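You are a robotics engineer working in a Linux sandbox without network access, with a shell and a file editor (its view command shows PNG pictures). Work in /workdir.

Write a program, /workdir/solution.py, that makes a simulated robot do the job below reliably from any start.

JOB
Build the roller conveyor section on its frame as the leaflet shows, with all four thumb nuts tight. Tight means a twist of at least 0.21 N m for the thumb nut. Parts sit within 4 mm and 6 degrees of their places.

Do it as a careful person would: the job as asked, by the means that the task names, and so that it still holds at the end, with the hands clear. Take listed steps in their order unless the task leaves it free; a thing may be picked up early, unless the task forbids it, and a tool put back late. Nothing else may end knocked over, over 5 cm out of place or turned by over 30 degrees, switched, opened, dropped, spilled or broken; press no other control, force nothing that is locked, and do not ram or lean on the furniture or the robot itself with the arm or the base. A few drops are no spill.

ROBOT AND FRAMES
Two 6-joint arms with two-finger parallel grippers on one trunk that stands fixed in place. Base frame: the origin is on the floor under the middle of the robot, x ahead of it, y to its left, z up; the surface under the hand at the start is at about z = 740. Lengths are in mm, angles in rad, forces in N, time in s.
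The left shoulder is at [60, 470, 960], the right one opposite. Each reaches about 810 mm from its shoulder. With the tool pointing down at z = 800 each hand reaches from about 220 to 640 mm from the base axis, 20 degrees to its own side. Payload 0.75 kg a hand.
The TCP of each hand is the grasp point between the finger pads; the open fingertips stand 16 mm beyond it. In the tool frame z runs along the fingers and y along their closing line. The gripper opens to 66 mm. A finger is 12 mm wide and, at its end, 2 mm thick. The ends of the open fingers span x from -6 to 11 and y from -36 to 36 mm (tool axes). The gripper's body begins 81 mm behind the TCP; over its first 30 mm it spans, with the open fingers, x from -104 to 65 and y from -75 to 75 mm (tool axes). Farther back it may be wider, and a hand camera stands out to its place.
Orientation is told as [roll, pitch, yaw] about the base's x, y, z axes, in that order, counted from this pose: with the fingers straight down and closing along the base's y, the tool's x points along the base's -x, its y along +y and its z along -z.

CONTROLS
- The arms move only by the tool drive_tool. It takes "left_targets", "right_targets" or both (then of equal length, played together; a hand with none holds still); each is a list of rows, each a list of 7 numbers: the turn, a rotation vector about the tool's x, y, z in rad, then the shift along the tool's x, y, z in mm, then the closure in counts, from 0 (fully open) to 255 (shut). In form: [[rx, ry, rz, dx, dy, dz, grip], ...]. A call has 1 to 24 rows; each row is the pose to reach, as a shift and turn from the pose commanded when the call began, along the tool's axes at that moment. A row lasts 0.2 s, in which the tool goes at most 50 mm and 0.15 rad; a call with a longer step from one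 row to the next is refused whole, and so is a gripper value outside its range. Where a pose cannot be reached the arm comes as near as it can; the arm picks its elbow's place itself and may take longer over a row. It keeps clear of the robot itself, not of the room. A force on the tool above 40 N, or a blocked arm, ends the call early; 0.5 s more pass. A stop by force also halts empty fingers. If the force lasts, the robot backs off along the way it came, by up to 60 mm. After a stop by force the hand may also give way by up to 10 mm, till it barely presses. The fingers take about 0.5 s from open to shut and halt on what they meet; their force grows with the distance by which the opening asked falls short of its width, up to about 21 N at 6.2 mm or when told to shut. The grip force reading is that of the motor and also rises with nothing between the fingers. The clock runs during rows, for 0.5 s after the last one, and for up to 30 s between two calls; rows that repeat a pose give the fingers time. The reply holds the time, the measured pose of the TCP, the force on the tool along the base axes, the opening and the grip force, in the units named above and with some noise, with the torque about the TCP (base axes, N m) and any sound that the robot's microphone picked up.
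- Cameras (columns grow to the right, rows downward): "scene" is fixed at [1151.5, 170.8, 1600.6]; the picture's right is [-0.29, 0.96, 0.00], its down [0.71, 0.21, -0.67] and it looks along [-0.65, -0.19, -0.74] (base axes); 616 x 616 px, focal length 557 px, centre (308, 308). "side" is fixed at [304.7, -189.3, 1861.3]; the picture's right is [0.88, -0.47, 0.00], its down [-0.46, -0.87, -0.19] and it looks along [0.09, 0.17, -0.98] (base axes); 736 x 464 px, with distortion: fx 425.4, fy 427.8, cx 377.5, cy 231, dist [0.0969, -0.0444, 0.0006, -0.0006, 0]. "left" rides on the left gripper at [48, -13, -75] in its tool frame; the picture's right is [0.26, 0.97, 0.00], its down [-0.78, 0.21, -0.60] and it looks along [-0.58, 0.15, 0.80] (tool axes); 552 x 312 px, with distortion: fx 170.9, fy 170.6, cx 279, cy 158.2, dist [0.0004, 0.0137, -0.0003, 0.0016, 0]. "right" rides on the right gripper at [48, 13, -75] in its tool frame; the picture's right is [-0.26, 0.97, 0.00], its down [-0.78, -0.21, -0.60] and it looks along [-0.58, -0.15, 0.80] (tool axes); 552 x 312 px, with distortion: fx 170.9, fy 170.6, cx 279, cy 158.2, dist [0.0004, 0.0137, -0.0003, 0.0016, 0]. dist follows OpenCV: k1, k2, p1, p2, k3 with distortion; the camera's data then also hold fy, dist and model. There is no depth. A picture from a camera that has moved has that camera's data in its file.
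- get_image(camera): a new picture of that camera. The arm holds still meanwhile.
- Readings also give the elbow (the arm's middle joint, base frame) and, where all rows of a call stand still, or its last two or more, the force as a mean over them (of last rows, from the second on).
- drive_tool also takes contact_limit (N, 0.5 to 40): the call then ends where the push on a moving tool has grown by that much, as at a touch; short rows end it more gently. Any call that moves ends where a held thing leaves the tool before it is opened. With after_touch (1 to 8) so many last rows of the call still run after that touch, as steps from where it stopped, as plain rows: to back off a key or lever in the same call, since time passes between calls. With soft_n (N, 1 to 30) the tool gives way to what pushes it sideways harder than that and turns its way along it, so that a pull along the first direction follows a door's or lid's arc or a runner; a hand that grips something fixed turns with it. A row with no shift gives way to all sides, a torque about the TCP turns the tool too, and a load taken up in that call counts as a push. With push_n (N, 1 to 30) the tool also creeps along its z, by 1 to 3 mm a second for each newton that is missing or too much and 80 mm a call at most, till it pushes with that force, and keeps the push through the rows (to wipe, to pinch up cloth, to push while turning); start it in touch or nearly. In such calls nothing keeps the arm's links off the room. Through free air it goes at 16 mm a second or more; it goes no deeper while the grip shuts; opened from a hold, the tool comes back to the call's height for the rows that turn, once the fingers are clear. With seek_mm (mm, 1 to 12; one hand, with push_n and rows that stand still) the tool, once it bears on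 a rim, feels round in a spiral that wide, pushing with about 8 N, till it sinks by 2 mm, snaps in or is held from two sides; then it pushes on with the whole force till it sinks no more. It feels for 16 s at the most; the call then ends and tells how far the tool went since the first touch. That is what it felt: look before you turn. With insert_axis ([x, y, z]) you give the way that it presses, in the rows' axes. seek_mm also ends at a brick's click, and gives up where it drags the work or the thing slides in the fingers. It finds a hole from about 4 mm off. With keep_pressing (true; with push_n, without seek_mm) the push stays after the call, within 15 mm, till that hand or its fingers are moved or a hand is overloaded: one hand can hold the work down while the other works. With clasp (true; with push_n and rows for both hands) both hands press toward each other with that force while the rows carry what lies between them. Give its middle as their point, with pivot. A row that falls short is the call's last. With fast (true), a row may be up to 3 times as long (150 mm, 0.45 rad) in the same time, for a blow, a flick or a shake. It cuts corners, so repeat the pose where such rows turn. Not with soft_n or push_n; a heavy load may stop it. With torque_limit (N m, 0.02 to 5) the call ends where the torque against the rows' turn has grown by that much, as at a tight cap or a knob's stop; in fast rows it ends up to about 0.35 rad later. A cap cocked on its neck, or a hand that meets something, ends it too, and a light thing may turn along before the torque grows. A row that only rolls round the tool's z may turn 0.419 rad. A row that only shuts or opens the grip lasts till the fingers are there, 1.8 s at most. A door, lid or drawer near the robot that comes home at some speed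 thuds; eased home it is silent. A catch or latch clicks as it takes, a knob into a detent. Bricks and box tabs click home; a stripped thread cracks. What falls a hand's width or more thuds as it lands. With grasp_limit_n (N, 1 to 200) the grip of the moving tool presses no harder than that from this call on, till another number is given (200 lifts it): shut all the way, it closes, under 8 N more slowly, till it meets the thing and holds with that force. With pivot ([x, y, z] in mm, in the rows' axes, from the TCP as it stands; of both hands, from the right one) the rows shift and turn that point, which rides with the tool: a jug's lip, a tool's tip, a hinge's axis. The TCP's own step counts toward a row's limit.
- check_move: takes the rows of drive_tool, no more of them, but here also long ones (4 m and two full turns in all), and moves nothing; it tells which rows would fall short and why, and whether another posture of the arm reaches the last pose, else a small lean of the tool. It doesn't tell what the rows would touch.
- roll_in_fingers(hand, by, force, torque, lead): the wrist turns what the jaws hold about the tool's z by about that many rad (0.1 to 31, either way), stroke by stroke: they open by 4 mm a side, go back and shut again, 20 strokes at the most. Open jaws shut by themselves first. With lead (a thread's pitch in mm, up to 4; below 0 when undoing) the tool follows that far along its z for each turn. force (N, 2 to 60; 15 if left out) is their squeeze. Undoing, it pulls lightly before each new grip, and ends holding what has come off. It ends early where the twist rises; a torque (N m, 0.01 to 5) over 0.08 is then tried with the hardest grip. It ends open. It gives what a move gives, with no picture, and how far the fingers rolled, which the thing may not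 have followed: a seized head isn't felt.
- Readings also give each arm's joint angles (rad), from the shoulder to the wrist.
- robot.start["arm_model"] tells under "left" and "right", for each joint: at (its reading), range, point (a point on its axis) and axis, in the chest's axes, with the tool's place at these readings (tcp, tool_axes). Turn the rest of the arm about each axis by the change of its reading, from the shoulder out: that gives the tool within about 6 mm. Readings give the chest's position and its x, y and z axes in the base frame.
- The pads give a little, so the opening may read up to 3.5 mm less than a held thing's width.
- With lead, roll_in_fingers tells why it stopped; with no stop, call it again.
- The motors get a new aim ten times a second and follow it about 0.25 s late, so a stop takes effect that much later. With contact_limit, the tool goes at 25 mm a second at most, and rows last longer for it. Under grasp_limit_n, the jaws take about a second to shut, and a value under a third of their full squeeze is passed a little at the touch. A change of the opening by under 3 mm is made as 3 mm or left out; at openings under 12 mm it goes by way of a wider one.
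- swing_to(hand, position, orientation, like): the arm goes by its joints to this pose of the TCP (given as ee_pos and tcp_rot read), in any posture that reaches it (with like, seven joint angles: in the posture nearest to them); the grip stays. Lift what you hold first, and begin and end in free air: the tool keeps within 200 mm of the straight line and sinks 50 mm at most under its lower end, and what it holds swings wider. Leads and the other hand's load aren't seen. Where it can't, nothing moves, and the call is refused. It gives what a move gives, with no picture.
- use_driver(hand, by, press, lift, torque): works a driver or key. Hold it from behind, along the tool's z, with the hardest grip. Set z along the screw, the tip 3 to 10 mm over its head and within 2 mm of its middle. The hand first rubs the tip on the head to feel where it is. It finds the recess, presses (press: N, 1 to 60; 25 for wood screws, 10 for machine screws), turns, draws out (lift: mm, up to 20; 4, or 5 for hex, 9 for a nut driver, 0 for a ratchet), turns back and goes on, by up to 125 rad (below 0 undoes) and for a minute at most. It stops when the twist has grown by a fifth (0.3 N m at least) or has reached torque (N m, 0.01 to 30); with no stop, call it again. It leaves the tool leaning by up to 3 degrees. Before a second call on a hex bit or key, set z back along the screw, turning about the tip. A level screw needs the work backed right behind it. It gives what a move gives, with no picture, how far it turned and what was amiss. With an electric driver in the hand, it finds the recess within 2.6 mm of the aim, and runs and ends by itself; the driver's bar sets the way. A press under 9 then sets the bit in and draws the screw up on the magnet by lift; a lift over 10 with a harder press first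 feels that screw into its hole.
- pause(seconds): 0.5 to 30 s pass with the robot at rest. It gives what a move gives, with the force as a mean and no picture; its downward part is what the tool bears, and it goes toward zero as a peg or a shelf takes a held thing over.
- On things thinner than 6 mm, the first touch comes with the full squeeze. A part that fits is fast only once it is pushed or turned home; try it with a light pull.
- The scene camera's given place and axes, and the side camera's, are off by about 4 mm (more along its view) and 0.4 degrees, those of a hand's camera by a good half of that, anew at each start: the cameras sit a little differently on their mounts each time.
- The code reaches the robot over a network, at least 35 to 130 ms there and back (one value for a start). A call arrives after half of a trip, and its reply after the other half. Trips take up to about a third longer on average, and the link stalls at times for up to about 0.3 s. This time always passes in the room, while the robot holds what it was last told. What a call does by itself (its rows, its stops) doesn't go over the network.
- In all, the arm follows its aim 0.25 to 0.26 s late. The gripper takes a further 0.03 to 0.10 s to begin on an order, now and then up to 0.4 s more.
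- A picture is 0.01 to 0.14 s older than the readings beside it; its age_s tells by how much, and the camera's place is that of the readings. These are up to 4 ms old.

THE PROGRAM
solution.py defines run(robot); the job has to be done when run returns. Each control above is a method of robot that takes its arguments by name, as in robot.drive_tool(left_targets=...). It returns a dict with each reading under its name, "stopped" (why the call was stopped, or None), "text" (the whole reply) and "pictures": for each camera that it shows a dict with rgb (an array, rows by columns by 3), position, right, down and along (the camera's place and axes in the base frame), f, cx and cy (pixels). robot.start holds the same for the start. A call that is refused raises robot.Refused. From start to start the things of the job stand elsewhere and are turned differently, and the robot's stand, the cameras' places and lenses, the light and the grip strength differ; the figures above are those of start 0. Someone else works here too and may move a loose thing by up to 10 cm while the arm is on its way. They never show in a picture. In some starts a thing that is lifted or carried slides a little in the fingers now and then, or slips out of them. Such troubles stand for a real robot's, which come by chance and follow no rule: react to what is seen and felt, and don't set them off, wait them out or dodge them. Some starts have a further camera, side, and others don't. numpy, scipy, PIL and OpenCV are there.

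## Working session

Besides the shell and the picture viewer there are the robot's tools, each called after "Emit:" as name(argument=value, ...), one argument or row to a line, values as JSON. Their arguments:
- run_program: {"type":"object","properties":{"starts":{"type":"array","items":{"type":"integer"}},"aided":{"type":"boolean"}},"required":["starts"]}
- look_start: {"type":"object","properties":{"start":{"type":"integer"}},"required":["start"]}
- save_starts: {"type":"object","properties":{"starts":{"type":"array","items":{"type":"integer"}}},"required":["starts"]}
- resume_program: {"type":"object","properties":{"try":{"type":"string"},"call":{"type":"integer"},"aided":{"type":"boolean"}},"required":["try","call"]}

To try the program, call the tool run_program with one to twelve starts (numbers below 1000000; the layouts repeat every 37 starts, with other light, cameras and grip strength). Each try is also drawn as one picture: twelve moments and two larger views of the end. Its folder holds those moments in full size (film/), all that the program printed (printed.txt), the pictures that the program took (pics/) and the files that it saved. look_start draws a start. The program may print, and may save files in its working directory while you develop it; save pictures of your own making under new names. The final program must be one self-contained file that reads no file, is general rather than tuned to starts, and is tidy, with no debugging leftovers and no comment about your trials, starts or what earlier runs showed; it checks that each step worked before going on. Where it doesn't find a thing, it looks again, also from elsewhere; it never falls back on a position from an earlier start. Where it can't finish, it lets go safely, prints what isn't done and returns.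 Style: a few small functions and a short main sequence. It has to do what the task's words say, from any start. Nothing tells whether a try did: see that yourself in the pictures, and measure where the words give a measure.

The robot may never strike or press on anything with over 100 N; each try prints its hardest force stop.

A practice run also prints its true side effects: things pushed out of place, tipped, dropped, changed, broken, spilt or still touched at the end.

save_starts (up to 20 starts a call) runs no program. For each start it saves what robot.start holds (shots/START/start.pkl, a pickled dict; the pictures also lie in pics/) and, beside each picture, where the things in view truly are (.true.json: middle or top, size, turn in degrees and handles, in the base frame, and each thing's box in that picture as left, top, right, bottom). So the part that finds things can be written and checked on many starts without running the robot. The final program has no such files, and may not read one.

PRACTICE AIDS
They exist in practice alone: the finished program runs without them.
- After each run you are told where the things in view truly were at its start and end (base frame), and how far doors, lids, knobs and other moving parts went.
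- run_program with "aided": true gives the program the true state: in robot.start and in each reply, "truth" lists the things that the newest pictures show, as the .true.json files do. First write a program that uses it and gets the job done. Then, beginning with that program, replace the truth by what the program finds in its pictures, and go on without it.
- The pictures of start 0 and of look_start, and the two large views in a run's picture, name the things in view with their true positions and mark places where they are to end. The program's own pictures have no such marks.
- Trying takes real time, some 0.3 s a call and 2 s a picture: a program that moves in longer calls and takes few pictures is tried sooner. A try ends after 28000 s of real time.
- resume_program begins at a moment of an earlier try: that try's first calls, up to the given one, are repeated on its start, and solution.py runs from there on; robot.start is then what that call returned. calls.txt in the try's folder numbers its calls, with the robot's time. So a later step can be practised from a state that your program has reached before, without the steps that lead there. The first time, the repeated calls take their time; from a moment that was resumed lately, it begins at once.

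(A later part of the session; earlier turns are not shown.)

```bash
cd /workdir && awk '$1>=205 && $1<=262' runs/064_start128/log.txt | cut -c1-170; awk '$1>=222 && $1<=236' runs/064_start128/forces.txt | cut -c1-150; grep -B8 -A8 STOP runs/062_start117/log.txt | cut -c1-150;  n=$(grep STOP runs/062_start117/log.txt | head -1 | cut -d' ' -f1); awk -v n=$n '$1>=n-6 && $1<=n+4' runs/062_start117/forces.txt | cut -c1-150
```

```text
208 FIT steel roller [  0. -65.] left 2.1 0.00 [3.5 0.  6. ]
211 sight steel roller 0.84 [-0.  -0.   0.3  0.3  0.4 -0.2]
215 still steel roller 1.00 [ 0.  -0.  -0.1  0.8  0.7 -0.1]
225 slip? (0.75 41) (0.48 28) [ 0.  -0.5  0.3 -0.4  0.2  1. ] [-0.  -3.6 -0.1 -1.3 -0.   0.2]
225 held True (0.21 6) [ 0.  -0.6  0.1 -0.3  0.4  0.9] [0.8 0.5 0.5 0.6 0.3 0.8]
226 line [ 0.4 -0.4 29.9] 0.76
227 lower 15.00 [-0.7  0.4 14.7]
228 lower 5.00 [-0.6  1.8  4.5]
229 lower -5.00 [0.7 0.5 4.4]
230 STOP drive_tool stopped in row 2 (left hand): the force on the tool passed its limit at 40 N (the readings
230 seek [2.  0.5 3.9]
244 slip? (0.75 40) (0.89 51) [-0.   1.5  0.4 -0.9  0.2 -2. ] [-0.  -2.6 -0.   0.9  0.2 -3.7]
244 held True (1.00 30) [-0.  -1.1  0.1 -0.1 -0.4 -5.2] [0.8 0.3 0.1 0.5 0.1 0.3]
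251 line [-0.1 -0.5 32. ] 0.74
252 lower 15.00 [ 0.2 -0.3 16.2]
253 lower 5.00 [ 0.3 -0.1  5.2]
254 lower -5.00 [ 2.  -0.1 -0.8]
261 seated steel roller 0.77 [0.  0.4 0.  1.3 0.2 0.8] [385.5  42.2]
261 FIT steel roller [ 0. 35.] left 0.9 0.00 [3.5 0.  6. ]
222 drive l 3 p [386. -24. 822.] F [ 5. -6.  2.] M [ 0.2  0.1 -0. ] w 28.7 q [0.96 0.98 0.79 0.07 1.3  1.01]
223 drive r 13 p [ 336. -215.  928.] F [2. 0. 6.] M [-0.1  0.2  0.2] w 65.7 q [ 0.51  0.    2.12  0.63  0.84 -0.9 ]
226 drive l 2 p [388. -28. 814.] F [-8. 12. -0.] M [ 0.2  0.1 -0. ] w 28.7 q [0.96 1.   0.76 0.08 1.29 1.01]
227 drive l 7 p [387. -28. 799.] F [ 3. -4.  2.] M [ 0.2  0.1 -0. ] w 28.7 q [0.96 1.02 0.79 0.08 1.25 1.  ]
228 drive l 5 p [387. -26. 789.] F [-8. 11.  5.] M [ 0.1  0.2 -0. ] w 28.7 q [0.96 1.03 0.79 0.08 1.24 1.01]
229 drive l 5 p [388. -27. 789.] F [ 2.  0. 18.] M [0.4 0.2 0. ] w 28.7 q [0.96 1.03 0.79 0.09 1.23 1.  ]
230 drive l 2 p [390. -28. 788.] F [ 2. -4.  4.] M [-0.1 -0.2  0. ] w 28.7 q [0.96 1.06 0.73 0.09 1.28 1.  ]
231 drive l 8 p [391. -32. 836.] F [-1.  1. -7.] M [-0.2 -0.   0. ] w 28.7 q [0.96 1.   0.71 0.09 1.34 1.01]
232 swing r 0 p [ 293. -488. 1019.] F [ 2.  2. -6.] M [ 0.  -0.3  0. ] w 65.7 q [-0.01 -0.37  2.09 -0.08  1.48 -0.03]
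233 drive l 6 p [383. -21. 928.] F [-1.  2. -8.] M [-0.2 -0.1  0. ] w 28.7 q [0.96 0.83 0.72 0.09 1.46 1.02]
234 swing l 0 p [382. -20. 922.] F [1. 0. 1.] M [-0.1 -0.   0. ] w 28.7 q [0.96 0.84 0.72 0.09 1.46 1.02]
235 drive l 24 p [265.  97. 955.] F [  6. -11.  -1.] M [0.2 0.1 0.1] w 28.7 q [ 1.12  0.06  1.91 -0.16  0.82  1.17]
236 drive l 2 p [254. 107. 959.] F [  6. -11.  -1.] M [0.2 0.2 0.1] w 28.7 q [ 1.14  0.    1.97 -0.19  0.79  1.2 ]
297 sight brake roller 0.74 [-0.  -0.  -0.1 -0.5 -0.6 -0.3]
301 still brake roller 0.94 [ 0.  -0.   0.1  0.3  0.1  0.1]
313 slip? (0.70 52) (0.72 53) [-0.  -0.2  0.2  0.4  0.2  0.2] [ 0.  0.  0.  0. -0.  0.]
313 held True (0.97 37) [-0.   0.   0.1  0.1  0.2  0.2] [0.8 0.2 0.1 0.6 0.1 0.2]
319 line [-0.8 -0.3 30.6] 0.65
320 lower 15.00 [-0.6  0.5 12.5]
321 lower 5.00 [ 0.7 -1.5  6.5]
322 lower -5.00 [ 1.1 -1.8  6. ]
323 STOP drive_tool stopped in row 2 (left hand): the force on the tool passed its limit at 40 N (the readings
323 seek [ 1.6 -1.1 -1. ]
331 seated brake roller 0.80 [-0.   0.2  0.   0.4  0.   0.5] [386.2  35.6]
331 FIT brake roller [  0. -15.] left 1.1 0.00 [3.5 0.  6. ]
334 sight brake roller 0.82 [-0.  -0.  -0.1 -0.6  0.4 -0.4]
337 still brake roller 1.00 [-0.  -0.  -0.   0.2  0.1  0.2]
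347 slip? (0.75 60) (0.72 58) [-0.  -0.3 -0.2 -0.3 -0.2 -1.5] [-0.   0.5  0.7 -0.5  0.7 -0.5]
347 held False (0.82 32) [-0.  -0.8 -0.4 -0.   0.6 -0.7] [0.8 0.4 0.2 0.5 0.2 0.5]
349 line [ 0.2  0.2 31.7] 1.03
317 drive l 2 p [381. -82. 818.] F [ 0. -0.  1.] M [-0.1 -0.1 -0.1] w 28.8 q [ 1.09  1.06  0.66 -0.15  1.17  1.17]
318 drive l 2 p [383. -87. 826.] F [-5.  7. -7.] M [-0.1 -0.1  0. ] w 28.8 q [ 1.09  1.06  0.63 -0.14  1.18  1.17]
319 drive l 2 p [381. -84. 820.] F [ 5. -9. -7.] M [-0.3 -0.1 -0. ] w 28.8 q [ 1.09  1.06  0.65 -0.15  1.17  1.17]
320 drive l 7 p [381. -83. 801.] F [ 3. -6.  1.] M [ 0.3  0.2 -0. ] w 28.8 q [ 1.09  1.08  0.68 -0.15  1.12  1.18]
321 drive l 4 p [382. -85. 795.] F [-12.  24.   3.] M [ 0.1  0.2 -0.1] w 28.8 q [ 1.09  1.1   0.66 -0.15  1.12  1.18]
322 drive l 5 p [383. -85. 795.] F [  5. -10.  17.] M [ 0.3  0.4 -0.1] w 28.8 q [ 1.09  1.09  0.69 -0.15  1.09  1.18]
323 drive l 2 p [383. -85. 788.] F [  9. -18.   6.] M [ 0.3  0.4 -0. ] w 28.8 q [ 1.09  1.12  0.64 -0.16  1.12  1.18]
324 drive l 2 p [384. -84. 788.] F [  8. -15.  -6.] M [0.2 0.2 0. ] w 28.8 q [ 1.09  1.12  0.64 -0.16  1.12  1.18]
325 drive l 3 p [385. -87. 794.] F [-3.  6. -4.] M [-0.3 -0.  -0. ] w 39.0 q [ 1.09  1.11  0.65 -0.16  1.11  1.18]
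326 drive l 5 p [376. -84. 850.] F [ 12. -24.  -2.] M [-0.3 -0.  -0. ] w 39.0 q [ 1.1   0.96  0.76 -0.17  1.12  1.2 ]
327 swing r 0 p [ 292. -483. 1021.] F [ 1. -1. -5.] M [ 0.1 -0.3  0. ] w 65.7 q [-0.04 -0.36  2.07 -0.02  1.51 -0.01]
```

```bash
cd /workdir && for d in runs/05[4-9]_* runs/06*; do [ -f $d/log.txt ] && grep -B3 " seek " $d/log.txt | grep -e " seek " -e " lower " -e STOP | sed "s|^|$(basename $d) |" | cut -c1-110; done | grep -B1 " seek " | grep -v "^--" | head -70
```

```text
058_start92 243 STOP drive_tool stopped in row 2 (left hand): it sank and bears again, or is held from two sid
058_start92 243 seek [ 1.5  0.2 -0.9]
058_start92 489 STOP drive_tool stopped in row 2 (right hand): it sank and bears again, or is held from two si
058_start92 489 seek [-0.3  0.9 -0.9]
061_start105 335 lower -5.00 [-0.2  0.4  4. ]
061_start105 336 seek [-2.   1.3  3.1]
061_start105 356 lower -5.00 [ 0.3 -0.2  4. ]
061_start105 357 seek [-2.7  1.5  3.3]
062_start117 323 STOP drive_tool stopped in row 2 (left hand): the force on the tool passed its limit at 40 N 
062_start117 323 seek [ 1.6 -1.1 -1. ]
062_start127 428 STOP drive_tool stopped in row 2 (right hand): it sank and bears again, or is held from two s
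062_start127 428 seek [ 0.3 -1.2 -1.4]
064_start128 230 STOP drive_tool stopped in row 2 (left hand): the force on the tool passed its limit at 40 N 
064_start128 230 seek [2.  0.5 3.9]
064_start128 479 STOP drive_tool stopped in row 2 (right hand): it sank and bears again, or is held from two s
064_start128 479 seek [-1.2 -0.  13.2]
```

```bash
cd /workdir && for d in runs/0[3-6]*; do [ -f $d/log.txt ] && awk -v d=$(basename $d) '$2=="FIT"||$2=="move"||$2=="drag"{last=$0} /STOP.*left the tool/{print d, $1, $6,$7, "|", substr(last,1,50)} /TROUBLE.*(moved|not where)/{print d,$1,"MOVED",$4,$5,"|",substr(last,1,50)}' $d/log.txt; done | sort -t_ -k2 -u | awk '{print}' | cut -c1-130 | sort -k1,1 | head -90
```

```text
036_start4 915 MOVED thumb nut | 908 FIT thumb nut [ 89. 110.] left 3.7 0.00 [ 0.  
037_start4 888 MOVED thumb nut | 882 FIT thumb nut [ 89. 110.] left 3.8 0.00 [ 0.  
038_start42 417 row 6 | 407 FIT guide bar [-89.   0.] right 7.9 -7.00 [-8.
040_start38 361 row 7 | 351 FIT end stop [   0. -152.] right 1.9 7.00 [ 7.
040_start42 401 row 7 | 390 FIT guide bar [-89.   0.] right 7.3 0.00 [-8.5
040_start44 937 MOVED frame is | 717 FIT thumb nut [-89. 110.] left 2.2 0.00 [ 0.  
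040_start46 1039 MOVED thumb nut | 1036 move thumb nut [ 502.3 -212.1  748.5] [560.  
040_start46 978 row 9 | 926 FIT thumb nut [ 89. 110.] left 3.3 0.00 [ 0.  
045_start44 779 row 8 | 717 FIT thumb nut [-89. 110.] left 2.2 0.00 [ 0.  
045_start44 841 row 4 | 829 FIT thumb nut [-89. 110.] left 2.1 0.00 [ 0.  
045_start44 945 MOVED thumb nut | 938 FIT thumb nut [-89. 110.] left 1.9 0.00 [ 0.  
045_start44 988 MOVED thumb nut | 981 FIT thumb nut [-89. 110.] left 1.9 0.00 [ 0.  
047_start46 128 MOVED thumb nut | 120 move thumb nut [325.5  24.7 748.5] [440.  530.
047_start51 449 MOVED guide bar | 445 FIT guide bar [89.  0.] right 6.3 0.00 [-8.5  
049_start55 430 MOVED guide bar | 419 FIT guide bar [-89.   0.] right 10.8 20.00 [ 4
049_start63 391 row 6 | 379 FIT end stop [   0. -152.] right 0.6 0.00 [ 3.
049_start63 597 row 8 | 562 FIT thumb nut [ -89. -110.] right 2.2 0.00 [ 0
049_start63 647 MOVED thumb nut | 641 FIT thumb nut [ -89. -110.] right 2.0 0.00 [ 0
049_start63 693 MOVED thumb nut | 687 FIT thumb nut [ -89. -110.] right 2.0 0.00 [ 0
049_start66 121 MOVED thumb nut | 113 move thumb nut [233.2 211.5 748.5] [400.  640.
049_start66 569 row 6 | 531 FIT guide bar [89.  0.] right 11.4 25.00 [ 5.2
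049_start66 581 MOVED frame is | 531 FIT guide bar [89.  0.] right 11.4 25.00 [ 5.2
049_start66 87 MOVED thumb nut | 82 move thumb nut [233.4 212.4 748.5] [400.  640. 
049_start67 111 MOVED thumb nut | 102 move thumb nut [373.   95.7 748.5] [430.  390.
049_start67 574 row 8 | 501 FIT guide bar [-89.   0.] right 6.6 0.00 [-8.5
049_start67 631 row 13 | 501 FIT guide bar [-89.   0.] right 6.6 0.00 [-8.5
050_start66 162 MOVED thumb nut | 156 move thumb nut [241.  130.9 748.5] [255.    0.
050_start66 193 MOVED thumb nut | 188 move thumb nut [241.3 130.8 748.5] [255.    0.
050_start66 224 MOVED thumb nut | 219 move thumb nut [241.1 129.4 748.5] [255.    0.
050_start66 88 MOVED thumb nut | 83 move thumb nut [233.  211.6 748.5] [405.  630. 
050_start67 512 row 5 | 497 FIT guide bar [-89.   0.] right 6.6 0.00 [-8.5
050_start67 624 row 10 | 555 FIT guide bar [-89.   0.] right 6.6 0.00 [-8.5
050_start67 69 MOVED thumb nut | 61 move thumb nut [ 349.6 -220.4  748.5] [ 425.  -
051_start69 350 row 8 | 338 FIT end stop [   0. -152.] right 0.8 0.00 [ 3.
051_start70 585 MOVED thumb nut | 578 FIT thumb nut [  89. -110.] right 2.2 0.00 [ 0
051_start72 89 MOVED thumb nut | 80 move thumb nut [403.9  97.5 748.5] [435.  490. 
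051_start73 474 row 9 | 421 FIT guide bar [-89.   0.] right 6.4 0.00 [-8.5
051_start78 506 row 9 | 455 FIT guide bar [-89.   0.] right 6.7 0.00 [-8.5
051_start89 455 row 6 | 442 FIT guide bar [89.  0.] right 14.4 30.00 [ 5.5
055_start76 494 row 5 | 483 FIT guide bar [-89.   0.] right 6.4 0.00 [-8.5
055_start76 92 MOVED thumb nut | 84 move thumb nut [ 336.5 -204.6  748.5] [ 435.  -
058_start92 68 MOVED thumb nut | 61 move thumb nut [350.4 155.6 748.5] [435.  440. 
058_start93 87 MOVED thumb nut | 79 move thumb nut [411.8  70.3 748.5] [435.  440. 
058_start95 479 row 6 | 465 FIT guide bar [-89.   0.] right 7.0 0.00 [-8.5
058_start96 122 MOVED thumb nut | 118 move thumb nut [388.9  85.3 748.5] [435.  490.
058_start96 152 MOVED thumb nut | 148 move thumb nut [388.5  86.7 748.5] [435.  490.
058_start96 182 MOVED thumb nut | 178 move thumb nut [388.9  87.1 748.5] [435.  490.
058_start96 212 MOVED thumb nut | 208 move thumb nut [389.4  86.5 748.5] [435.  490.
058_start96 92 MOVED thumb nut | 81 move thumb nut [302.8 118.  748.5] [435.  490. 
058_start97 838 MOVED thumb nut | 832 FIT thumb nut [ 89. 110.] left 3.0 0.00 [ 0.  
058_start98 68 MOVED thumb nut | 61 move thumb nut [322.1 142.1 748.5] [435.  490. 
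061_start105 427 MOVED guide bar | 420 FIT guide bar [-89.   0.] right 9.7 -14.00 [-9
061_start105 544 row 6 | 534 FIT guide bar [89.  0.] right 13.4 30.00 [ 5.5
061_start109 107 MOVED thumb nut | 100 move thumb nut [339.8  90.9 748.5] [425.  580.
061_start112 135 MOVED thumb nut | 124 move thumb nut [394.5  28.5 748.5] [ 435.  -48
061_start112 581 row 5 | 569 FIT guide bar [89.  0.] right 9.1 -7.00 [-8.9 
061_start113 511 MOVED guide bar | 504 FIT guide bar [89.  0.] right 6.1 0.00 [-8.5  
062_start120 136 MOVED thumb nut | 124 move thumb nut [310.3 105.5 748.5] [435.  440.
062_start120 218 MOVED thumb nut | 206 move thumb nut [310.3 106.1 748.5] [435.  440.
062_start120 299 MOVED thumb nut | 288 move thumb nut [310.  106.7 748.5] [435.  440.
062_start120 446 MOVED thumb nut | 438 move thumb nut [310.9 106.6 748.5] [435.  440.
062_start123 759 MOVED thumb nut | 752 FIT thumb nut [-89. 110.] left 2.1 0.00 [ 0.  
062_start124 138 MOVED thumb nut | 129 move thumb nut [396.9 -30.4 748.5] [ 435.  -42
064_start105 357 row 6 | 346 FIT end stop [   0. -152.] right 0.8 0.00 [ 3.
064_start120 748 MOVED thumb nut | 742 FIT thumb nut [ 89. 110.] left 3.6 0.00 [ 0.  
064_start122 755 MOVED thumb nut | 749 FIT thumb nut [ 89. 110.] left 2.7 0.00 [ 0.  
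064_start123 397 row 6 | 386 FIT guide bar [-89.   0.] right 9.6 -14.00 [-9
064_start128 68 MOVED thumb nut | 61 move thumb nut [ 406.7 -224.8  748.5] [ 435.  -
064_start129 110 MOVED thumb nut | 101 move thumb nut [372.3  99.5 748.5] [435.  530.
```

Emit:
run_program(
  starts=[132,133,134,135,136,137,138,139,140,141,142,143],
)

```text
start 132: the program ran to its end; ended at 1578 s after 933 calls; force stops 0; side effects: none; picture: runs/065_start132/film.png
truly, at the start (base frame, mm): steel roller middle [443.0, 245.0, 761.0], turned 0.0 degrees; steel roller middle [551.0, 245.0, 761.0], turned 180.0 degrees; steel roller middle [599.0, 245.0, 761.0], turned 0.0 degrees; brake roller middle [495.0, 245.0, 761.0], turned 0.0 degrees; steel roller middle [703.0, 245.0, 761.0], turned 0.0 degrees; brake roller middle [651.0, 245.0, 761.0], turned 0.0 degrees; end stop middle [620.0, -415.0, 789.0], turned -90.0 degrees; guide bar middle [601.0, -275.0, 748.0], turned -1.0 degrees; guide bar middle [620.0, -353.0, 748.0], turned 4.0 degrees; thumb nut middle [373.0, -210.0, 748.0], turned 38.0 degrees; thumb nut middle [438.0, 117.0, 748.0], turned -100.0 degrees; thumb nut middle [398.0, -19.0, 748.0], turned -35.0 degrees; thumb nut middle [412.0, -93.0, 748.0], turned -12.0 degrees; conveyor frame middle [600.0, -50.0, 777.0], turned -90.0 degrees
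truly, at the end (base frame, mm): steel roller middle [596.0, -14.0, 780.0], turned 90.0 degrees; steel roller middle [598.0, 36.0, 780.0], turned -90.0 degrees; steel roller middle [597.0, -114.0, 780.0], turned -90.0 degrees; brake roller middle [597.0, -64.0, 780.0], turned 90.0 degrees; steel roller middle [595.0, 86.0, 780.0], turned -90.0 degrees; brake roller middle [596.0, -164.0, 780.0], turned -90.0 degrees; end stop middle [598.0, -200.0, 791.0], turned -90.0 degrees; guide bar middle [508.0, -48.0, 796.0], turned -90.0 degrees; guide bar middle [686.0, -49.0, 796.0], turned 90.0 degrees; thumb nut middle [509.0, -159.0, 812.0], turned -155.0 degrees; thumb nut middle [508.0, 61.0, 812.0], turned 34.0 degrees; thumb nut middle [686.0, 62.0, 812.0], turned -169.0 degrees; thumb nut middle [687.0, -158.0, 812.0], turned 112.0 degrees
calls 933 cpu 65

start 133: the program ran to its end; ended at 1592 s after 935 calls; force stops 0; side effects: none; picture: runs/065_start133/film.png
truly, at the start (base frame, mm): steel roller middle [343.0, 345.0, 761.0], turned 0.0 degrees; steel roller middle [451.0, 345.0, 761.0], turned 180.0 degrees; steel roller middle [499.0, 345.0, 761.0], turned 0.0 degrees; brake roller middle [395.0, 345.0, 761.0], turned 0.0 degrees; steel roller middle [603.0, 345.0, 761.0], turned 0.0 degrees; brake roller middle [551.0, 345.0, 761.0], turned 0.0 degrees; end stop middle [520.0, -315.0, 789.0], turned -90.0 degrees; guide bar middle [547.0, -433.0, 748.0], turned 162.0 degrees; guide bar middle [500.0, -231.0, 748.0], turned -4.0 degrees; thumb nut middle [325.0, 56.0, 748.0], turned 147.0 degrees; thumb nut middle [302.0, 115.0, 748.0], turned 61.0 degrees; thumb nut middle [353.0, -32.0, 748.0], turned -174.0 degrees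; thumb nut middle [342.0, -171.0, 748.0], turned -167.0 degrees; conveyor frame middle [500.0, 50.0, 777.0], turned -90.0 degrees
truly, at the end (base frame, mm): steel roller middle [497.0, 83.0, 780.0], turned 89.0 degrees; steel roller middle [498.0, 134.0, 780.0], turned -91.0 degrees; steel roller middle [496.0, -17.0, 780.0], turned 89.0 degrees; brake roller middle [495.0, -67.0, 780.0], turned 89.0 degrees; steel roller middle [499.0, 183.0, 780.0], turned 89.0 degrees; brake roller middle [497.0, 33.0, 780.0], turned 89.0 degrees; end stop middle [495.0, -103.0, 791.0], turned -91.0 degrees; guide bar middle [586.0, 49.0, 796.0], turned 89.0 degrees; guide bar middle [409.0, 51.0, 796.0], turned -91.0 degrees; thumb nut middle [587.0, 158.0, 812.0], turned -66.0 degrees; thumb nut middle [409.0, 160.0, 812.0], turned -147.0 degrees; thumb nut middle [407.0, -60.0, 812.0], turned 21.0 degrees; thumb nut middle [585.0, -62.0, 812.0], turned -37.0 degrees
calls 935 cpu 55

start 134: the program ran to its end; ended at 1660 s after 1034 calls; force stops 0; side effects: none; picture: runs/065_start134/film.png
truly, at the start (base frame, mm): steel roller middle [443.0, 245.0, 761.0], turned 0.0 degrees; steel roller middle [551.0, 245.0, 761.0], turned 180.0 degrees; steel roller middle [599.0, 245.0, 761.0], turned 0.0 degrees; brake roller middle [495.0, 245.0, 761.0], turned 0.0 degrees; steel roller middle [703.0, 245.0, 761.0], turned 0.0 degrees; brake roller middle [651.0, 245.0, 761.0], turned 0.0 degrees; end stop middle [620.0, -415.0, 789.0], turned -90.0 degrees; guide bar middle [566.0, -259.0, 748.0], turned -1.0 degrees; guide bar middle [716.0, -332.0, 748.0], turned 174.0 degrees; thumb nut middle [429.0, -51.0, 748.0], turned -100.0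 degrees; thumb nut middle [445.0, 100.0, 748.0], turned 111.0 degrees; thumb nut middle [458.0, -105.0, 748.0], turned -142.0 degrees; thumb nut middle [425.0, 11.0, 748.0], turned -7.0 degrees; conveyor frame middle [600.0, -50.0, 777.0], turned -90.0 degrees
truly, at the end (base frame, mm): steel roller middle [598.0, -14.0, 780.0], turned -90.0 degrees; steel roller middle [596.0, 36.0, 780.0], turned -90.0 degrees; steel roller middle [598.0, -115.0, 780.0], turned -90.0 degrees; brake roller middle [595.0, -65.0, 780.0], turned 90.0 degrees; steel roller middle [596.0, 86.0, 780.0], turned -90.0 degrees; brake roller middle [597.0, -164.0, 780.0], turned 90.0 degrees; end stop middle [597.0, -201.0, 791.0], turned -90.0 degrees; guide bar middle [508.0, -49.0, 796.0], turned -90.0 degrees; guide bar middle [686.0, -48.0, 796.0], turned -90.0 degrees; thumb nut middle [686.0, -158.0, 812.0], turned 40.0 degrees; thumb nut middle [507.0, 61.0, 812.0], turned -117.0 degrees; thumb nut middle [508.0, -159.0, 812.0], turned 37.0 degrees; thumb nut middle [685.0, 62.0, 812.0], turned 80.0 degrees
Setback: the thumb nut has been moved
calls 1034 cpu 72

start 135: the program ran to its end; ended at 1658 s after 1009 calls; force stops 0; side effects: none; picture: runs/065_start135/film.png
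truly, at the start (base frame, mm): steel roller middle [343.0, 345.0, 761.0], turned 0.0 degrees; steel roller middle [451.0, 345.0, 761.0], turned 180.0 degrees; steel roller middle [499.0, 345.0, 761.0], turned 0.0 degrees; brake roller middle [395.0, 345.0, 761.0], turned 0.0 degrees; steel roller middle [603.0, 345.0, 761.0], turned 0.0 degrees; brake roller middle [551.0, 345.0, 761.0], turned 0.0 degrees; end stop middle [520.0, -315.0, 789.0], turned -90.0 degrees; guide bar middle [508.0, -177.0, 748.0], turned 0.0 degrees; guide bar middle [574.0, -402.0, 748.0], turned 2.0 degrees; thumb nut middle [308.0, 62.0, 748.0], turned 175.0 degrees; thumb nut middle [326.0, 142.0, 748.0], turned 167.0 degrees; thumb nut middle [310.0, -88.0, 748.0], turned 152.0 degrees; thumb nut middle [339.0, -15.0, 748.0], turned 29.0 degrees; conveyor frame middle [500.0, 50.0, 777.0], turned -90.0 degrees
truly, at the end (base frame, mm): steel roller middle [499.0, 84.0, 780.0], turned 90.0 degrees; steel roller middle [500.0, 135.0, 780.0], turned -90.0 degrees; steel roller middle [499.0, -16.0, 780.0], turned 90.0 degrees; brake roller middle [499.0, -66.0, 780.0], turned 90.0 degrees; steel roller middle [499.0, 184.0, 780.0], turned 90.0 degrees; brake roller middle [500.0, 34.0, 780.0], turned 90.0 degrees; end stop middle [498.0, -102.0, 791.0], turned -90.0 degrees; guide bar middle [411.0, 50.0, 796.0], turned -90.0 degrees; guide bar middle [588.0, 51.0, 796.0], turned -90.0 degrees; thumb nut middle [588.0, 160.0, 812.0], turned -28.0 degrees; thumb nut middle [410.0, 160.0, 812.0], turned 4.0 degrees; thumb nut middle [410.0, -60.0, 812.0], turned -36.0 degrees; thumb nut middle [588.0, -60.0, 812.0], turned 144.0 degrees
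Setback: the thumb nut has slid too far in the fingers
calls 1009 cpu 60

start 136: the program ran to its end; ended at 1539 s after 914 calls; force stops 0; side effects: none; picture: runs/065_start136/film.png
truly, at the start (base frame, mm): steel roller middle [393.0, 395.0, 761.0], turned 0.0 degrees; steel roller middle [501.0, 395.0, 761.0], turned 180.0 degrees; steel roller middle [549.0, 395.0, 761.0], turned 0.0 degrees; brake roller middle [445.0, 395.0, 761.0], turned 0.0 degrees; steel roller middle [653.0, 395.0, 761.0], turned 0.0 degrees; brake roller middle [601.0, 395.0, 761.0], turned 0.0 degrees; end stop middle [570.0, -265.0, 789.0], turned -90.0 degrees; guide bar middle [561.0, -148.0, 748.0], turned -10.0 degrees; guide bar middle [509.0, -354.0, 748.0], turned 8.0 degrees; thumb nut middle [378.0, 248.0, 748.0], turned -144.0 degrees; thumb nut middle [350.0, 169.0, 748.0], turned 8.0 degrees; thumb nut middle [353.0, -57.0, 748.0], turned -44.0 degrees; thumb nut middle [352.0, 48.0, 748.0], turned 19.0 degrees; conveyor frame middle [550.0, 100.0, 777.0], turned -90.0 degrees
truly, at the end (base frame, mm): steel roller middle [548.0, 134.0, 780.0], turned 90.0 degrees; steel roller middle [548.0, 184.0, 780.0], turned -90.0 degrees; steel roller middle [548.0, 34.0, 780.0], turned 90.0 degrees; brake roller middle [548.0, -16.0, 780.0], turned 90.0 degrees; steel roller middle [550.0, 234.0, 780.0], turned 90.0 degrees; brake roller middle [549.0, 84.0, 780.0], turned 90.0 degrees; end stop middle [546.0, -53.0, 791.0], turned -91.0 degrees; guide bar middle [459.0, 100.0, 796.0], turned 90.0 degrees; guide bar middle [637.0, 98.0, 796.0], turned -90.0 degrees; thumb nut middle [460.0, 210.0, 812.0], turned -34.0 degrees; thumb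 nut middle [638.0, 209.0, 812.0], turned 150.0 degrees; thumb nut middle [459.0, -10.0, 812.0], turned 86.0 degrees; thumb nut middle [637.0, -11.0, 812.0], turned -164.0 degrees
Setback: the thumb nut has been moved
calls 914 cpu 57

start 137: the program ran to its end; ended at 1599 s after 983 calls; force stops 0; side effects: none; picture: runs/065_start137/film.png
truly, at the start (base frame, mm): steel roller middle [343.0, 295.0, 761.0], turned 0.0 degrees; steel roller middle [451.0, 295.0, 761.0], turned 180.0 degrees; steel roller middle [499.0, 295.0, 761.0], turned 0.0 degrees; brake roller middle [395.0, 295.0, 761.0], turned 0.0 degrees; steel roller middle [603.0, 295.0, 761.0], turned 0.0 degrees; brake roller middle [551.0, 295.0, 761.0], turned 0.0 degrees; end stop middle [520.0, -365.0, 789.0], turned -90.0 degrees; guide bar middle [560.0, -476.0, 748.0], turned -11.0 degrees; guide bar middle [450.0, -264.0, 748.0], turned 154.0 degrees; thumb nut middle [321.0, 124.0, 748.0], turned -61.0 degrees; thumb nut middle [271.0, -21.0, 748.0], turned 36.0 degrees; thumb nut middle [341.0, 23.0, 748.0], turned -26.0 degrees; thumb nut middle [345.0, -77.0, 748.0], turned 158.0 degrees; conveyor frame middle [500.0, 0.0, 777.0], turned -90.0 degrees
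truly, at the end (base frame, mm): steel roller middle [497.0, 35.0, 780.0], turned 90.0 degrees; steel roller middle [498.0, 85.0, 780.0], turned -90.0 degrees; steel roller middle [498.0, -65.0, 780.0], turned -90.0 degrees; brake roller middle [495.0, -113.0, 780.0], turned -90.0 degrees; steel roller middle [498.0, 135.0, 780.0], turned 90.0 degrees; brake roller middle [497.0, -15.0, 780.0], turned 90.0 degrees; end stop middle [496.0, -151.0, 791.0], turned -90.0 degrees; guide bar middle [587.0, 0.0, 796.0], turned -90.0 degrees; guide bar middle [410.0, 1.0, 796.0], turned 90.0 degrees; thumb nut middle [409.0, 111.0, 812.0], turned 73.0 degrees; thumb nut middle [586.0, -109.0, 812.0], turned 162.0 degrees; thumb nut middle [587.0, 111.0, 812.0], turned 136.0 degrees; thumb nut middle [408.0, -109.0, 812.0], turned -74.0 degrees
Setback: the thumb nut has been moved
calls 983 cpu 71

start 138: the program ran to its end; ended at 1708 s after 1000 calls; force stops 0; side effects: none; picture: runs/065_start138/film.png
truly, at the start (base frame, mm): steel roller middle [443.0, 345.0, 761.0], turned 0.0 degrees; steel roller middle [551.0, 345.0, 761.0], turned 180.0 degrees; steel roller middle [599.0, 345.0, 761.0], turned 0.0 degrees; brake roller middle [495.0, 345.0, 761.0], turned 0.0 degrees; steel roller middle [703.0, 345.0, 761.0], turned 0.0 degrees; brake roller middle [651.0, 345.0, 761.0], turned 0.0 degrees; end stop middle [620.0, -315.0, 789.0], turned -90.0 degrees; guide bar middle [610.0, -235.0, 748.0], turned 175.0 degrees; guide bar middle [577.0, -396.0, 748.0], turned 176.0 degrees; thumb nut middle [437.0, 221.0, 748.0], turned 100.0 degrees; thumb nut middle [400.0, -183.0, 748.0], turned 146.0 degrees; thumb nut middle [445.0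, -19.0, 748.0], turned 105.0 degrees; thumb nut middle [420.0, -103.0, 748.0], turned -177.0 degrees; conveyor frame middle [600.0, 50.0, 777.0], turned -90.0 degrees
truly, at the end (base frame, mm): steel roller middle [599.0, 84.0, 780.0], turned 90.0 degrees; steel roller middle [599.0, 135.0, 780.0], turned -90.0 degrees; steel roller middle [597.0, -16.0, 780.0], turned 90.0 degrees; brake roller middle [597.0, -66.0, 780.0], turned 90.0 degrees; steel roller middle [597.0, 185.0, 780.0], turned -90.0 degrees; brake roller middle [599.0, 34.0, 780.0], turned 90.0 degrees; end stop middle [596.0, -102.0, 791.0], turned -90.0 degrees; guide bar middle [509.0, 51.0, 796.0], turned 90.0 degrees; guide bar middle [687.0, 50.0, 796.0], turned 90.0 degrees; thumb nut middle [509.0, 160.0, 812.0], turned -146.0 degrees; thumb nut middle [509.0, -60.0, 812.0], turned -59.0 degrees; thumb nut middle [687.0, 160.0, 812.0], turned -166.0 degrees; thumb nut middle [687.0, -60.0, 812.0], turned -56.0 degrees
Setback: the thumb nut has been moved
calls 1000 cpu 77

start 139: the program ran to its end; ended at 1497 s after 896 calls; force stops 0; side effects: none; picture: runs/065_start139/film.png
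truly, at the start (base frame, mm): steel roller middle [393.0, 345.0, 761.0], turned 0.0 degrees; steel roller middle [501.0, 345.0, 761.0], turned 180.0 degrees; steel roller middle [549.0, 345.0, 761.0], turned 0.0 degrees; brake roller middle [445.0, 345.0, 761.0], turned 0.0 degrees; steel roller middle [653.0, 345.0, 761.0], turned 0.0 degrees; brake roller middle [601.0, 345.0, 761.0], turned 0.0 degrees; end stop middle [570.0, -315.0, 789.0], turned -90.0 degrees; guide bar middle [492.0, -407.0, 748.0], turned 21.0 degrees; guide bar middle [474.0, -216.0, 748.0], turned 165.0 degrees; thumb nut middle [411.0, 476.0, 748.0], turned -145.0 degrees; thumb nut middle [376.0, -114.0, 748.0], turned -76.0 degrees; thumb nut middle [410.0, -52.0, 748.0], turned -13.0 degrees; thumb nut middle [352.0, 65.0, 748.0], turned 96.0 degrees; conveyor frame middle [550.0, 50.0, 777.0], turned -90.0 degrees
truly, at the end (base frame, mm): steel roller middle [546.0, 84.0, 780.0], turned 90.0 degrees; steel roller middle [547.0, 134.0, 780.0], turned -91.0 degrees; steel roller middle [545.0, -16.0, 780.0], turned 90.0 degrees; brake roller middle [545.0, -65.0, 780.0], turned 90.0 degrees; steel roller middle [546.0, 185.0, 780.0], turned -91.0 degrees; brake roller middle [546.0, 34.0, 780.0], turned 90.0 degrees; end stop middle [545.0, -102.0, 791.0], turned -91.0 degrees; guide bar middle [635.0, 50.0, 796.0], turned -90.0 degrees; guide bar middle [458.0, 51.0, 796.0], turned 90.0 degrees; thumb nut middle [458.0, 160.0, 812.0], turned -68.0 degrees; thumb nut middle [456.0, -60.0, 812.0], turned 85.0 degrees; thumb nut middle [634.0, -61.0, 812.0], turned 145.0 degrees; thumb nut middle [636.0, 159.0, 812.0], turned -103.0 degrees
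calls 896 cpu 53

start 140: the program ran to its end; ended at 1532 s after 936 calls; force stops 0; side effects: none; picture: runs/065_start140/film.png
truly, at the start (base frame, mm): steel roller middle [293.0, 395.0, 761.0], turned 0.0 degrees; steel roller middle [401.0, 395.0, 761.0], turned 180.0 degrees; steel roller middle [449.0, 395.0, 761.0], turned 0.0 degrees; brake roller middle [345.0, 395.0, 761.0], turned 0.0 degrees; steel roller middle [553.0, 395.0, 761.0], turned 0.0 degrees; brake roller middle [501.0, 395.0, 761.0], turned 0.0 degrees; end stop middle [470.0, -265.0, 789.0], turned -90.0 degrees; guide bar middle [429.0, -111.0, 748.0], turned -2.0 degrees; guide bar middle [555.0, -182.0, 748.0], turned -174.0 degrees; thumb nut middle [239.0, 127.0, 748.0], turned -167.0 degrees; thumb nut middle [241.0, 278.0, 748.0], turned -145.0 degrees; thumb nut middle [232.0, 208.0, 748.0], turned 70.0 degrees; thumb nut middle [296.0, 118.0, 748.0], turned 18.0 degrees; conveyor frame middle [450.0, 100.0, 777.0], turned -90.0 degrees; conveyor leaflet middle [735.0, 93.0, 873.0], turned -101.0 degrees
truly, at the end (base frame, mm): steel roller middle [449.0, 233.0, 780.0], turned 90.0 degrees; steel roller middle [450.0, 133.0, 780.0], turned -91.0 degrees; steel roller middle [448.0, 33.0, 780.0], turned 90.0 degrees; brake roller middle [448.0, 83.0, 780.0], turned 90.0 degrees; steel roller middle [451.0, 183.0, 780.0], turned 90.0 degrees; brake roller middle [447.0, -17.0, 780.0], turned 90.0 degrees; end stop middle [447.0, -54.0, 791.0], turned -90.0 degrees; guide bar middle [538.0, 99.0, 796.0], turned 89.0 degrees; guide bar middle [360.0, 100.0, 796.0], turned -90.0 degrees; thumb nut middle [537.0, -12.0, 812.0], turned 44.0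 degrees; thumb nut middle [360.0, 209.0, 812.0], turned -51.0 degrees; thumb nut middle [538.0, 208.0, 812.0], turned -70.0 degrees; thumb nut middle [359.0, -11.0, 812.0], turned 78.0 degrees
calls 936 cpu 61

start 141: the program ran to its end; ended at 1566 s after 959 calls; force stops 0; side effects: none; picture: runs/065_start141/film.png
truly, at the start (base frame, mm): steel roller middle [393.0, 245.0, 761.0], turned 0.0 degrees; steel roller middle [501.0, 245.0, 761.0], turned 180.0 degrees; steel roller middle [549.0, 245.0, 761.0], turned 0.0 degrees; brake roller middle [445.0, 245.0, 761.0], turned 0.0 degrees; steel roller middle [653.0, 245.0, 761.0], turned 0.0 degrees; brake roller middle [601.0, 245.0, 761.0], turned 0.0 degrees; end stop middle [570.0, -415.0, 789.0], turned -90.0 degrees; guide bar middle [540.0, -265.0, 748.0], turned 3.0 degrees; guide bar middle [582.0, -347.0, 748.0], turned -9.0 degrees; thumb nut middle [372.0, 97.0, 748.0], turned -21.0 degrees; thumb nut middle [326.0, -136.0, 748.0], turned 81.0 degrees; thumb nut middle [363.0, -72.0, 748.0], turned 35.0 degrees; thumb nut middle [349.0, -218.0, 748.0], turned 1.0 degrees; conveyor frame middle [550.0, -50.0, 777.0], turned -90.0 degrees
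truly, at the end (base frame, mm): steel roller middle [548.0, -16.0, 780.0], turned 90.0 degrees; steel roller middle [550.0, 35.0, 780.0], turned -90.0 degrees; steel roller middle [550.0, -115.0, 780.0], turned -90.0 degrees; brake roller middle [550.0, -166.0, 780.0], turned 90.0 degrees; steel roller middle [548.0, 85.0, 780.0], turned -90.0 degrees; brake roller middle [549.0, -66.0, 780.0], turned 90.0 degrees; end stop middle [550.0, -202.0, 791.0], turned -90.0 degrees; guide bar middle [461.0, -50.0, 796.0], turned -90.0 degrees; guide bar middle [639.0, -49.0, 796.0], turned -90.0 degrees; thumb nut middle [460.0, 60.0, 812.0], turned 99.0 degrees; thumb nut middle [638.0, -160.0, 812.0], turned -144.0 degrees; thumb nut middle [638.0, 60.0, 812.0], turned 137.0 degrees; thumb nut middle [460.0, -160.0, 812.0], turned 161.0 degrees
calls 959 cpu 61

start 142: the program ran to its end; ended at 1545 s after 927 calls; force stops 0; side effects: none; picture: runs/065_start142/film.png
truly, at the start (base frame, mm): steel roller middle [343.0, 395.0, 761.0], turned 0.0 degrees; steel roller middle [451.0, 395.0, 761.0], turned 180.0 degrees; steel roller middle [499.0, 395.0, 761.0], turned 0.0 degrees; brake roller middle [395.0, 395.0, 761.0], turned 0.0 degrees; steel roller middle [603.0, 395.0, 761.0], turned 0.0 degrees; brake roller middle [551.0, 395.0, 761.0], turned 0.0 degrees; end stop middle [520.0, -265.0, 789.0], turned -90.0 degrees; guide bar middle [418.0, -136.0, 748.0], turned 177.0 degrees; guide bar middle [420.0, -201.0, 748.0], turned -3.0 degrees; thumb nut middle [310.0, 153.0, 748.0], turned 135.0 degrees; thumb nut middle [638.0, 63.0, 748.0], turned -89.0 degrees; thumb nut middle [359.0, -7.0, 748.0], turned -49.0 degrees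; thumb nut middle [292.0, -79.0, 748.0], turned 164.0 degrees; conveyor frame middle [500.0, 100.0, 777.0], turned -90.0 degrees
truly, at the end (base frame, mm): steel roller middle [499.0, 233.0, 780.0], turned 90.0 degrees; steel roller middle [500.0, 134.0, 780.0], turned -90.0 degrees; steel roller middle [497.0, 34.0, 780.0], turned -91.0 degrees; brake roller middle [497.0, 83.0, 780.0], turned 90.0 degrees; steel roller middle [500.0, 183.0, 780.0], turned 90.0 degrees; brake roller middle [496.0, -17.0, 780.0], turned 90.0 degrees; end stop middle [496.0, -53.0, 791.0], turned -91.0 degrees; guide bar middle [588.0, 99.0, 796.0], turned -90.0 degrees; guide bar middle [409.0, 99.0, 796.0], turned -90.0 degrees; thumb nut middle [410.0, 209.0, 812.0], turned -92.0 degrees; thumb nut middle [588.0, 208.0, 812.0], turned -35.0 degrees; thumb nut middle [587.0, -12.0, 812.0], turned 79.0 degrees; thumb nut middle [409.0, -11.0, 812.0], turned -57.0 degrees
Setback: the thumb nut has been moved
calls 927 cpu 72

start 143: the program ran to its end; ended at 1493 s after 890 calls; force stops 0; side effects: none; picture: runs/065_start143/film.png
truly, at the start (base frame, mm): steel roller middle [393.0, 295.0, 761.0], turned 0.0 degrees; steel roller middle [501.0, 295.0, 761.0], turned 180.0 degrees; steel roller middle [549.0, 295.0, 761.0], turned 0.0 degrees; brake roller middle [445.0, 295.0, 761.0], turned 0.0 degrees; steel roller middle [653.0, 295.0, 761.0], turned 0.0 degrees; brake roller middle [601.0, 295.0, 761.0], turned 0.0 degrees; end stop middle [570.0, -365.0, 789.0], turned -90.0 degrees; guide bar middle [497.0, -241.0, 748.0], turned -4.0 degrees; guide bar middle [524.0, -468.0, 748.0], turned -174.0 degrees; thumb nut middle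 [383.0, 21.0, 748.0], turned -82.0 degrees; thumb nut middle [312.0, -144.0, 748.0], turned 133.0 degrees; thumb nut middle [364.0, 149.0, 748.0], turned -28.0 degrees; thumb nut middle [411.0, -312.0, 748.0], turned 180.0 degrees; conveyor frame middle [550.0, 0.0, 777.0], turned -90.0 degrees
truly, at the end (base frame, mm): steel roller middle [548.0, 35.0, 780.0], turned 90.0 degrees; steel roller middle [549.0, 85.0, 780.0], turned -90.0 degrees; steel roller middle [546.0, -64.0, 780.0], turned -90.0 degrees; brake roller middle [548.0, -114.0, 780.0], turned -90.0 degrees; steel roller middle [550.0, 135.0, 780.0], turned -90.0 degrees; brake roller middle [548.0, -15.0, 780.0], turned 90.0 degrees; end stop middle [548.0, -151.0, 791.0], turned -90.0 degrees; guide bar middle [460.0, 1.0, 796.0], turned -90.0 degrees; guide bar middle [638.0, 1.0, 796.0], turned 90.0 degrees; thumb nut middle [638.0, 110.0, 812.0], turned 81.0 degrees; thumb nut middle [637.0, -110.0, 812.0], turned -110.0 degrees; thumb nut middle [460.0, 111.0, 812.0], turned 97.0 degrees; thumb nut middle [459.0, -109.0, 812.0], turned 101.0 degrees
calls 890 cpu 59
```

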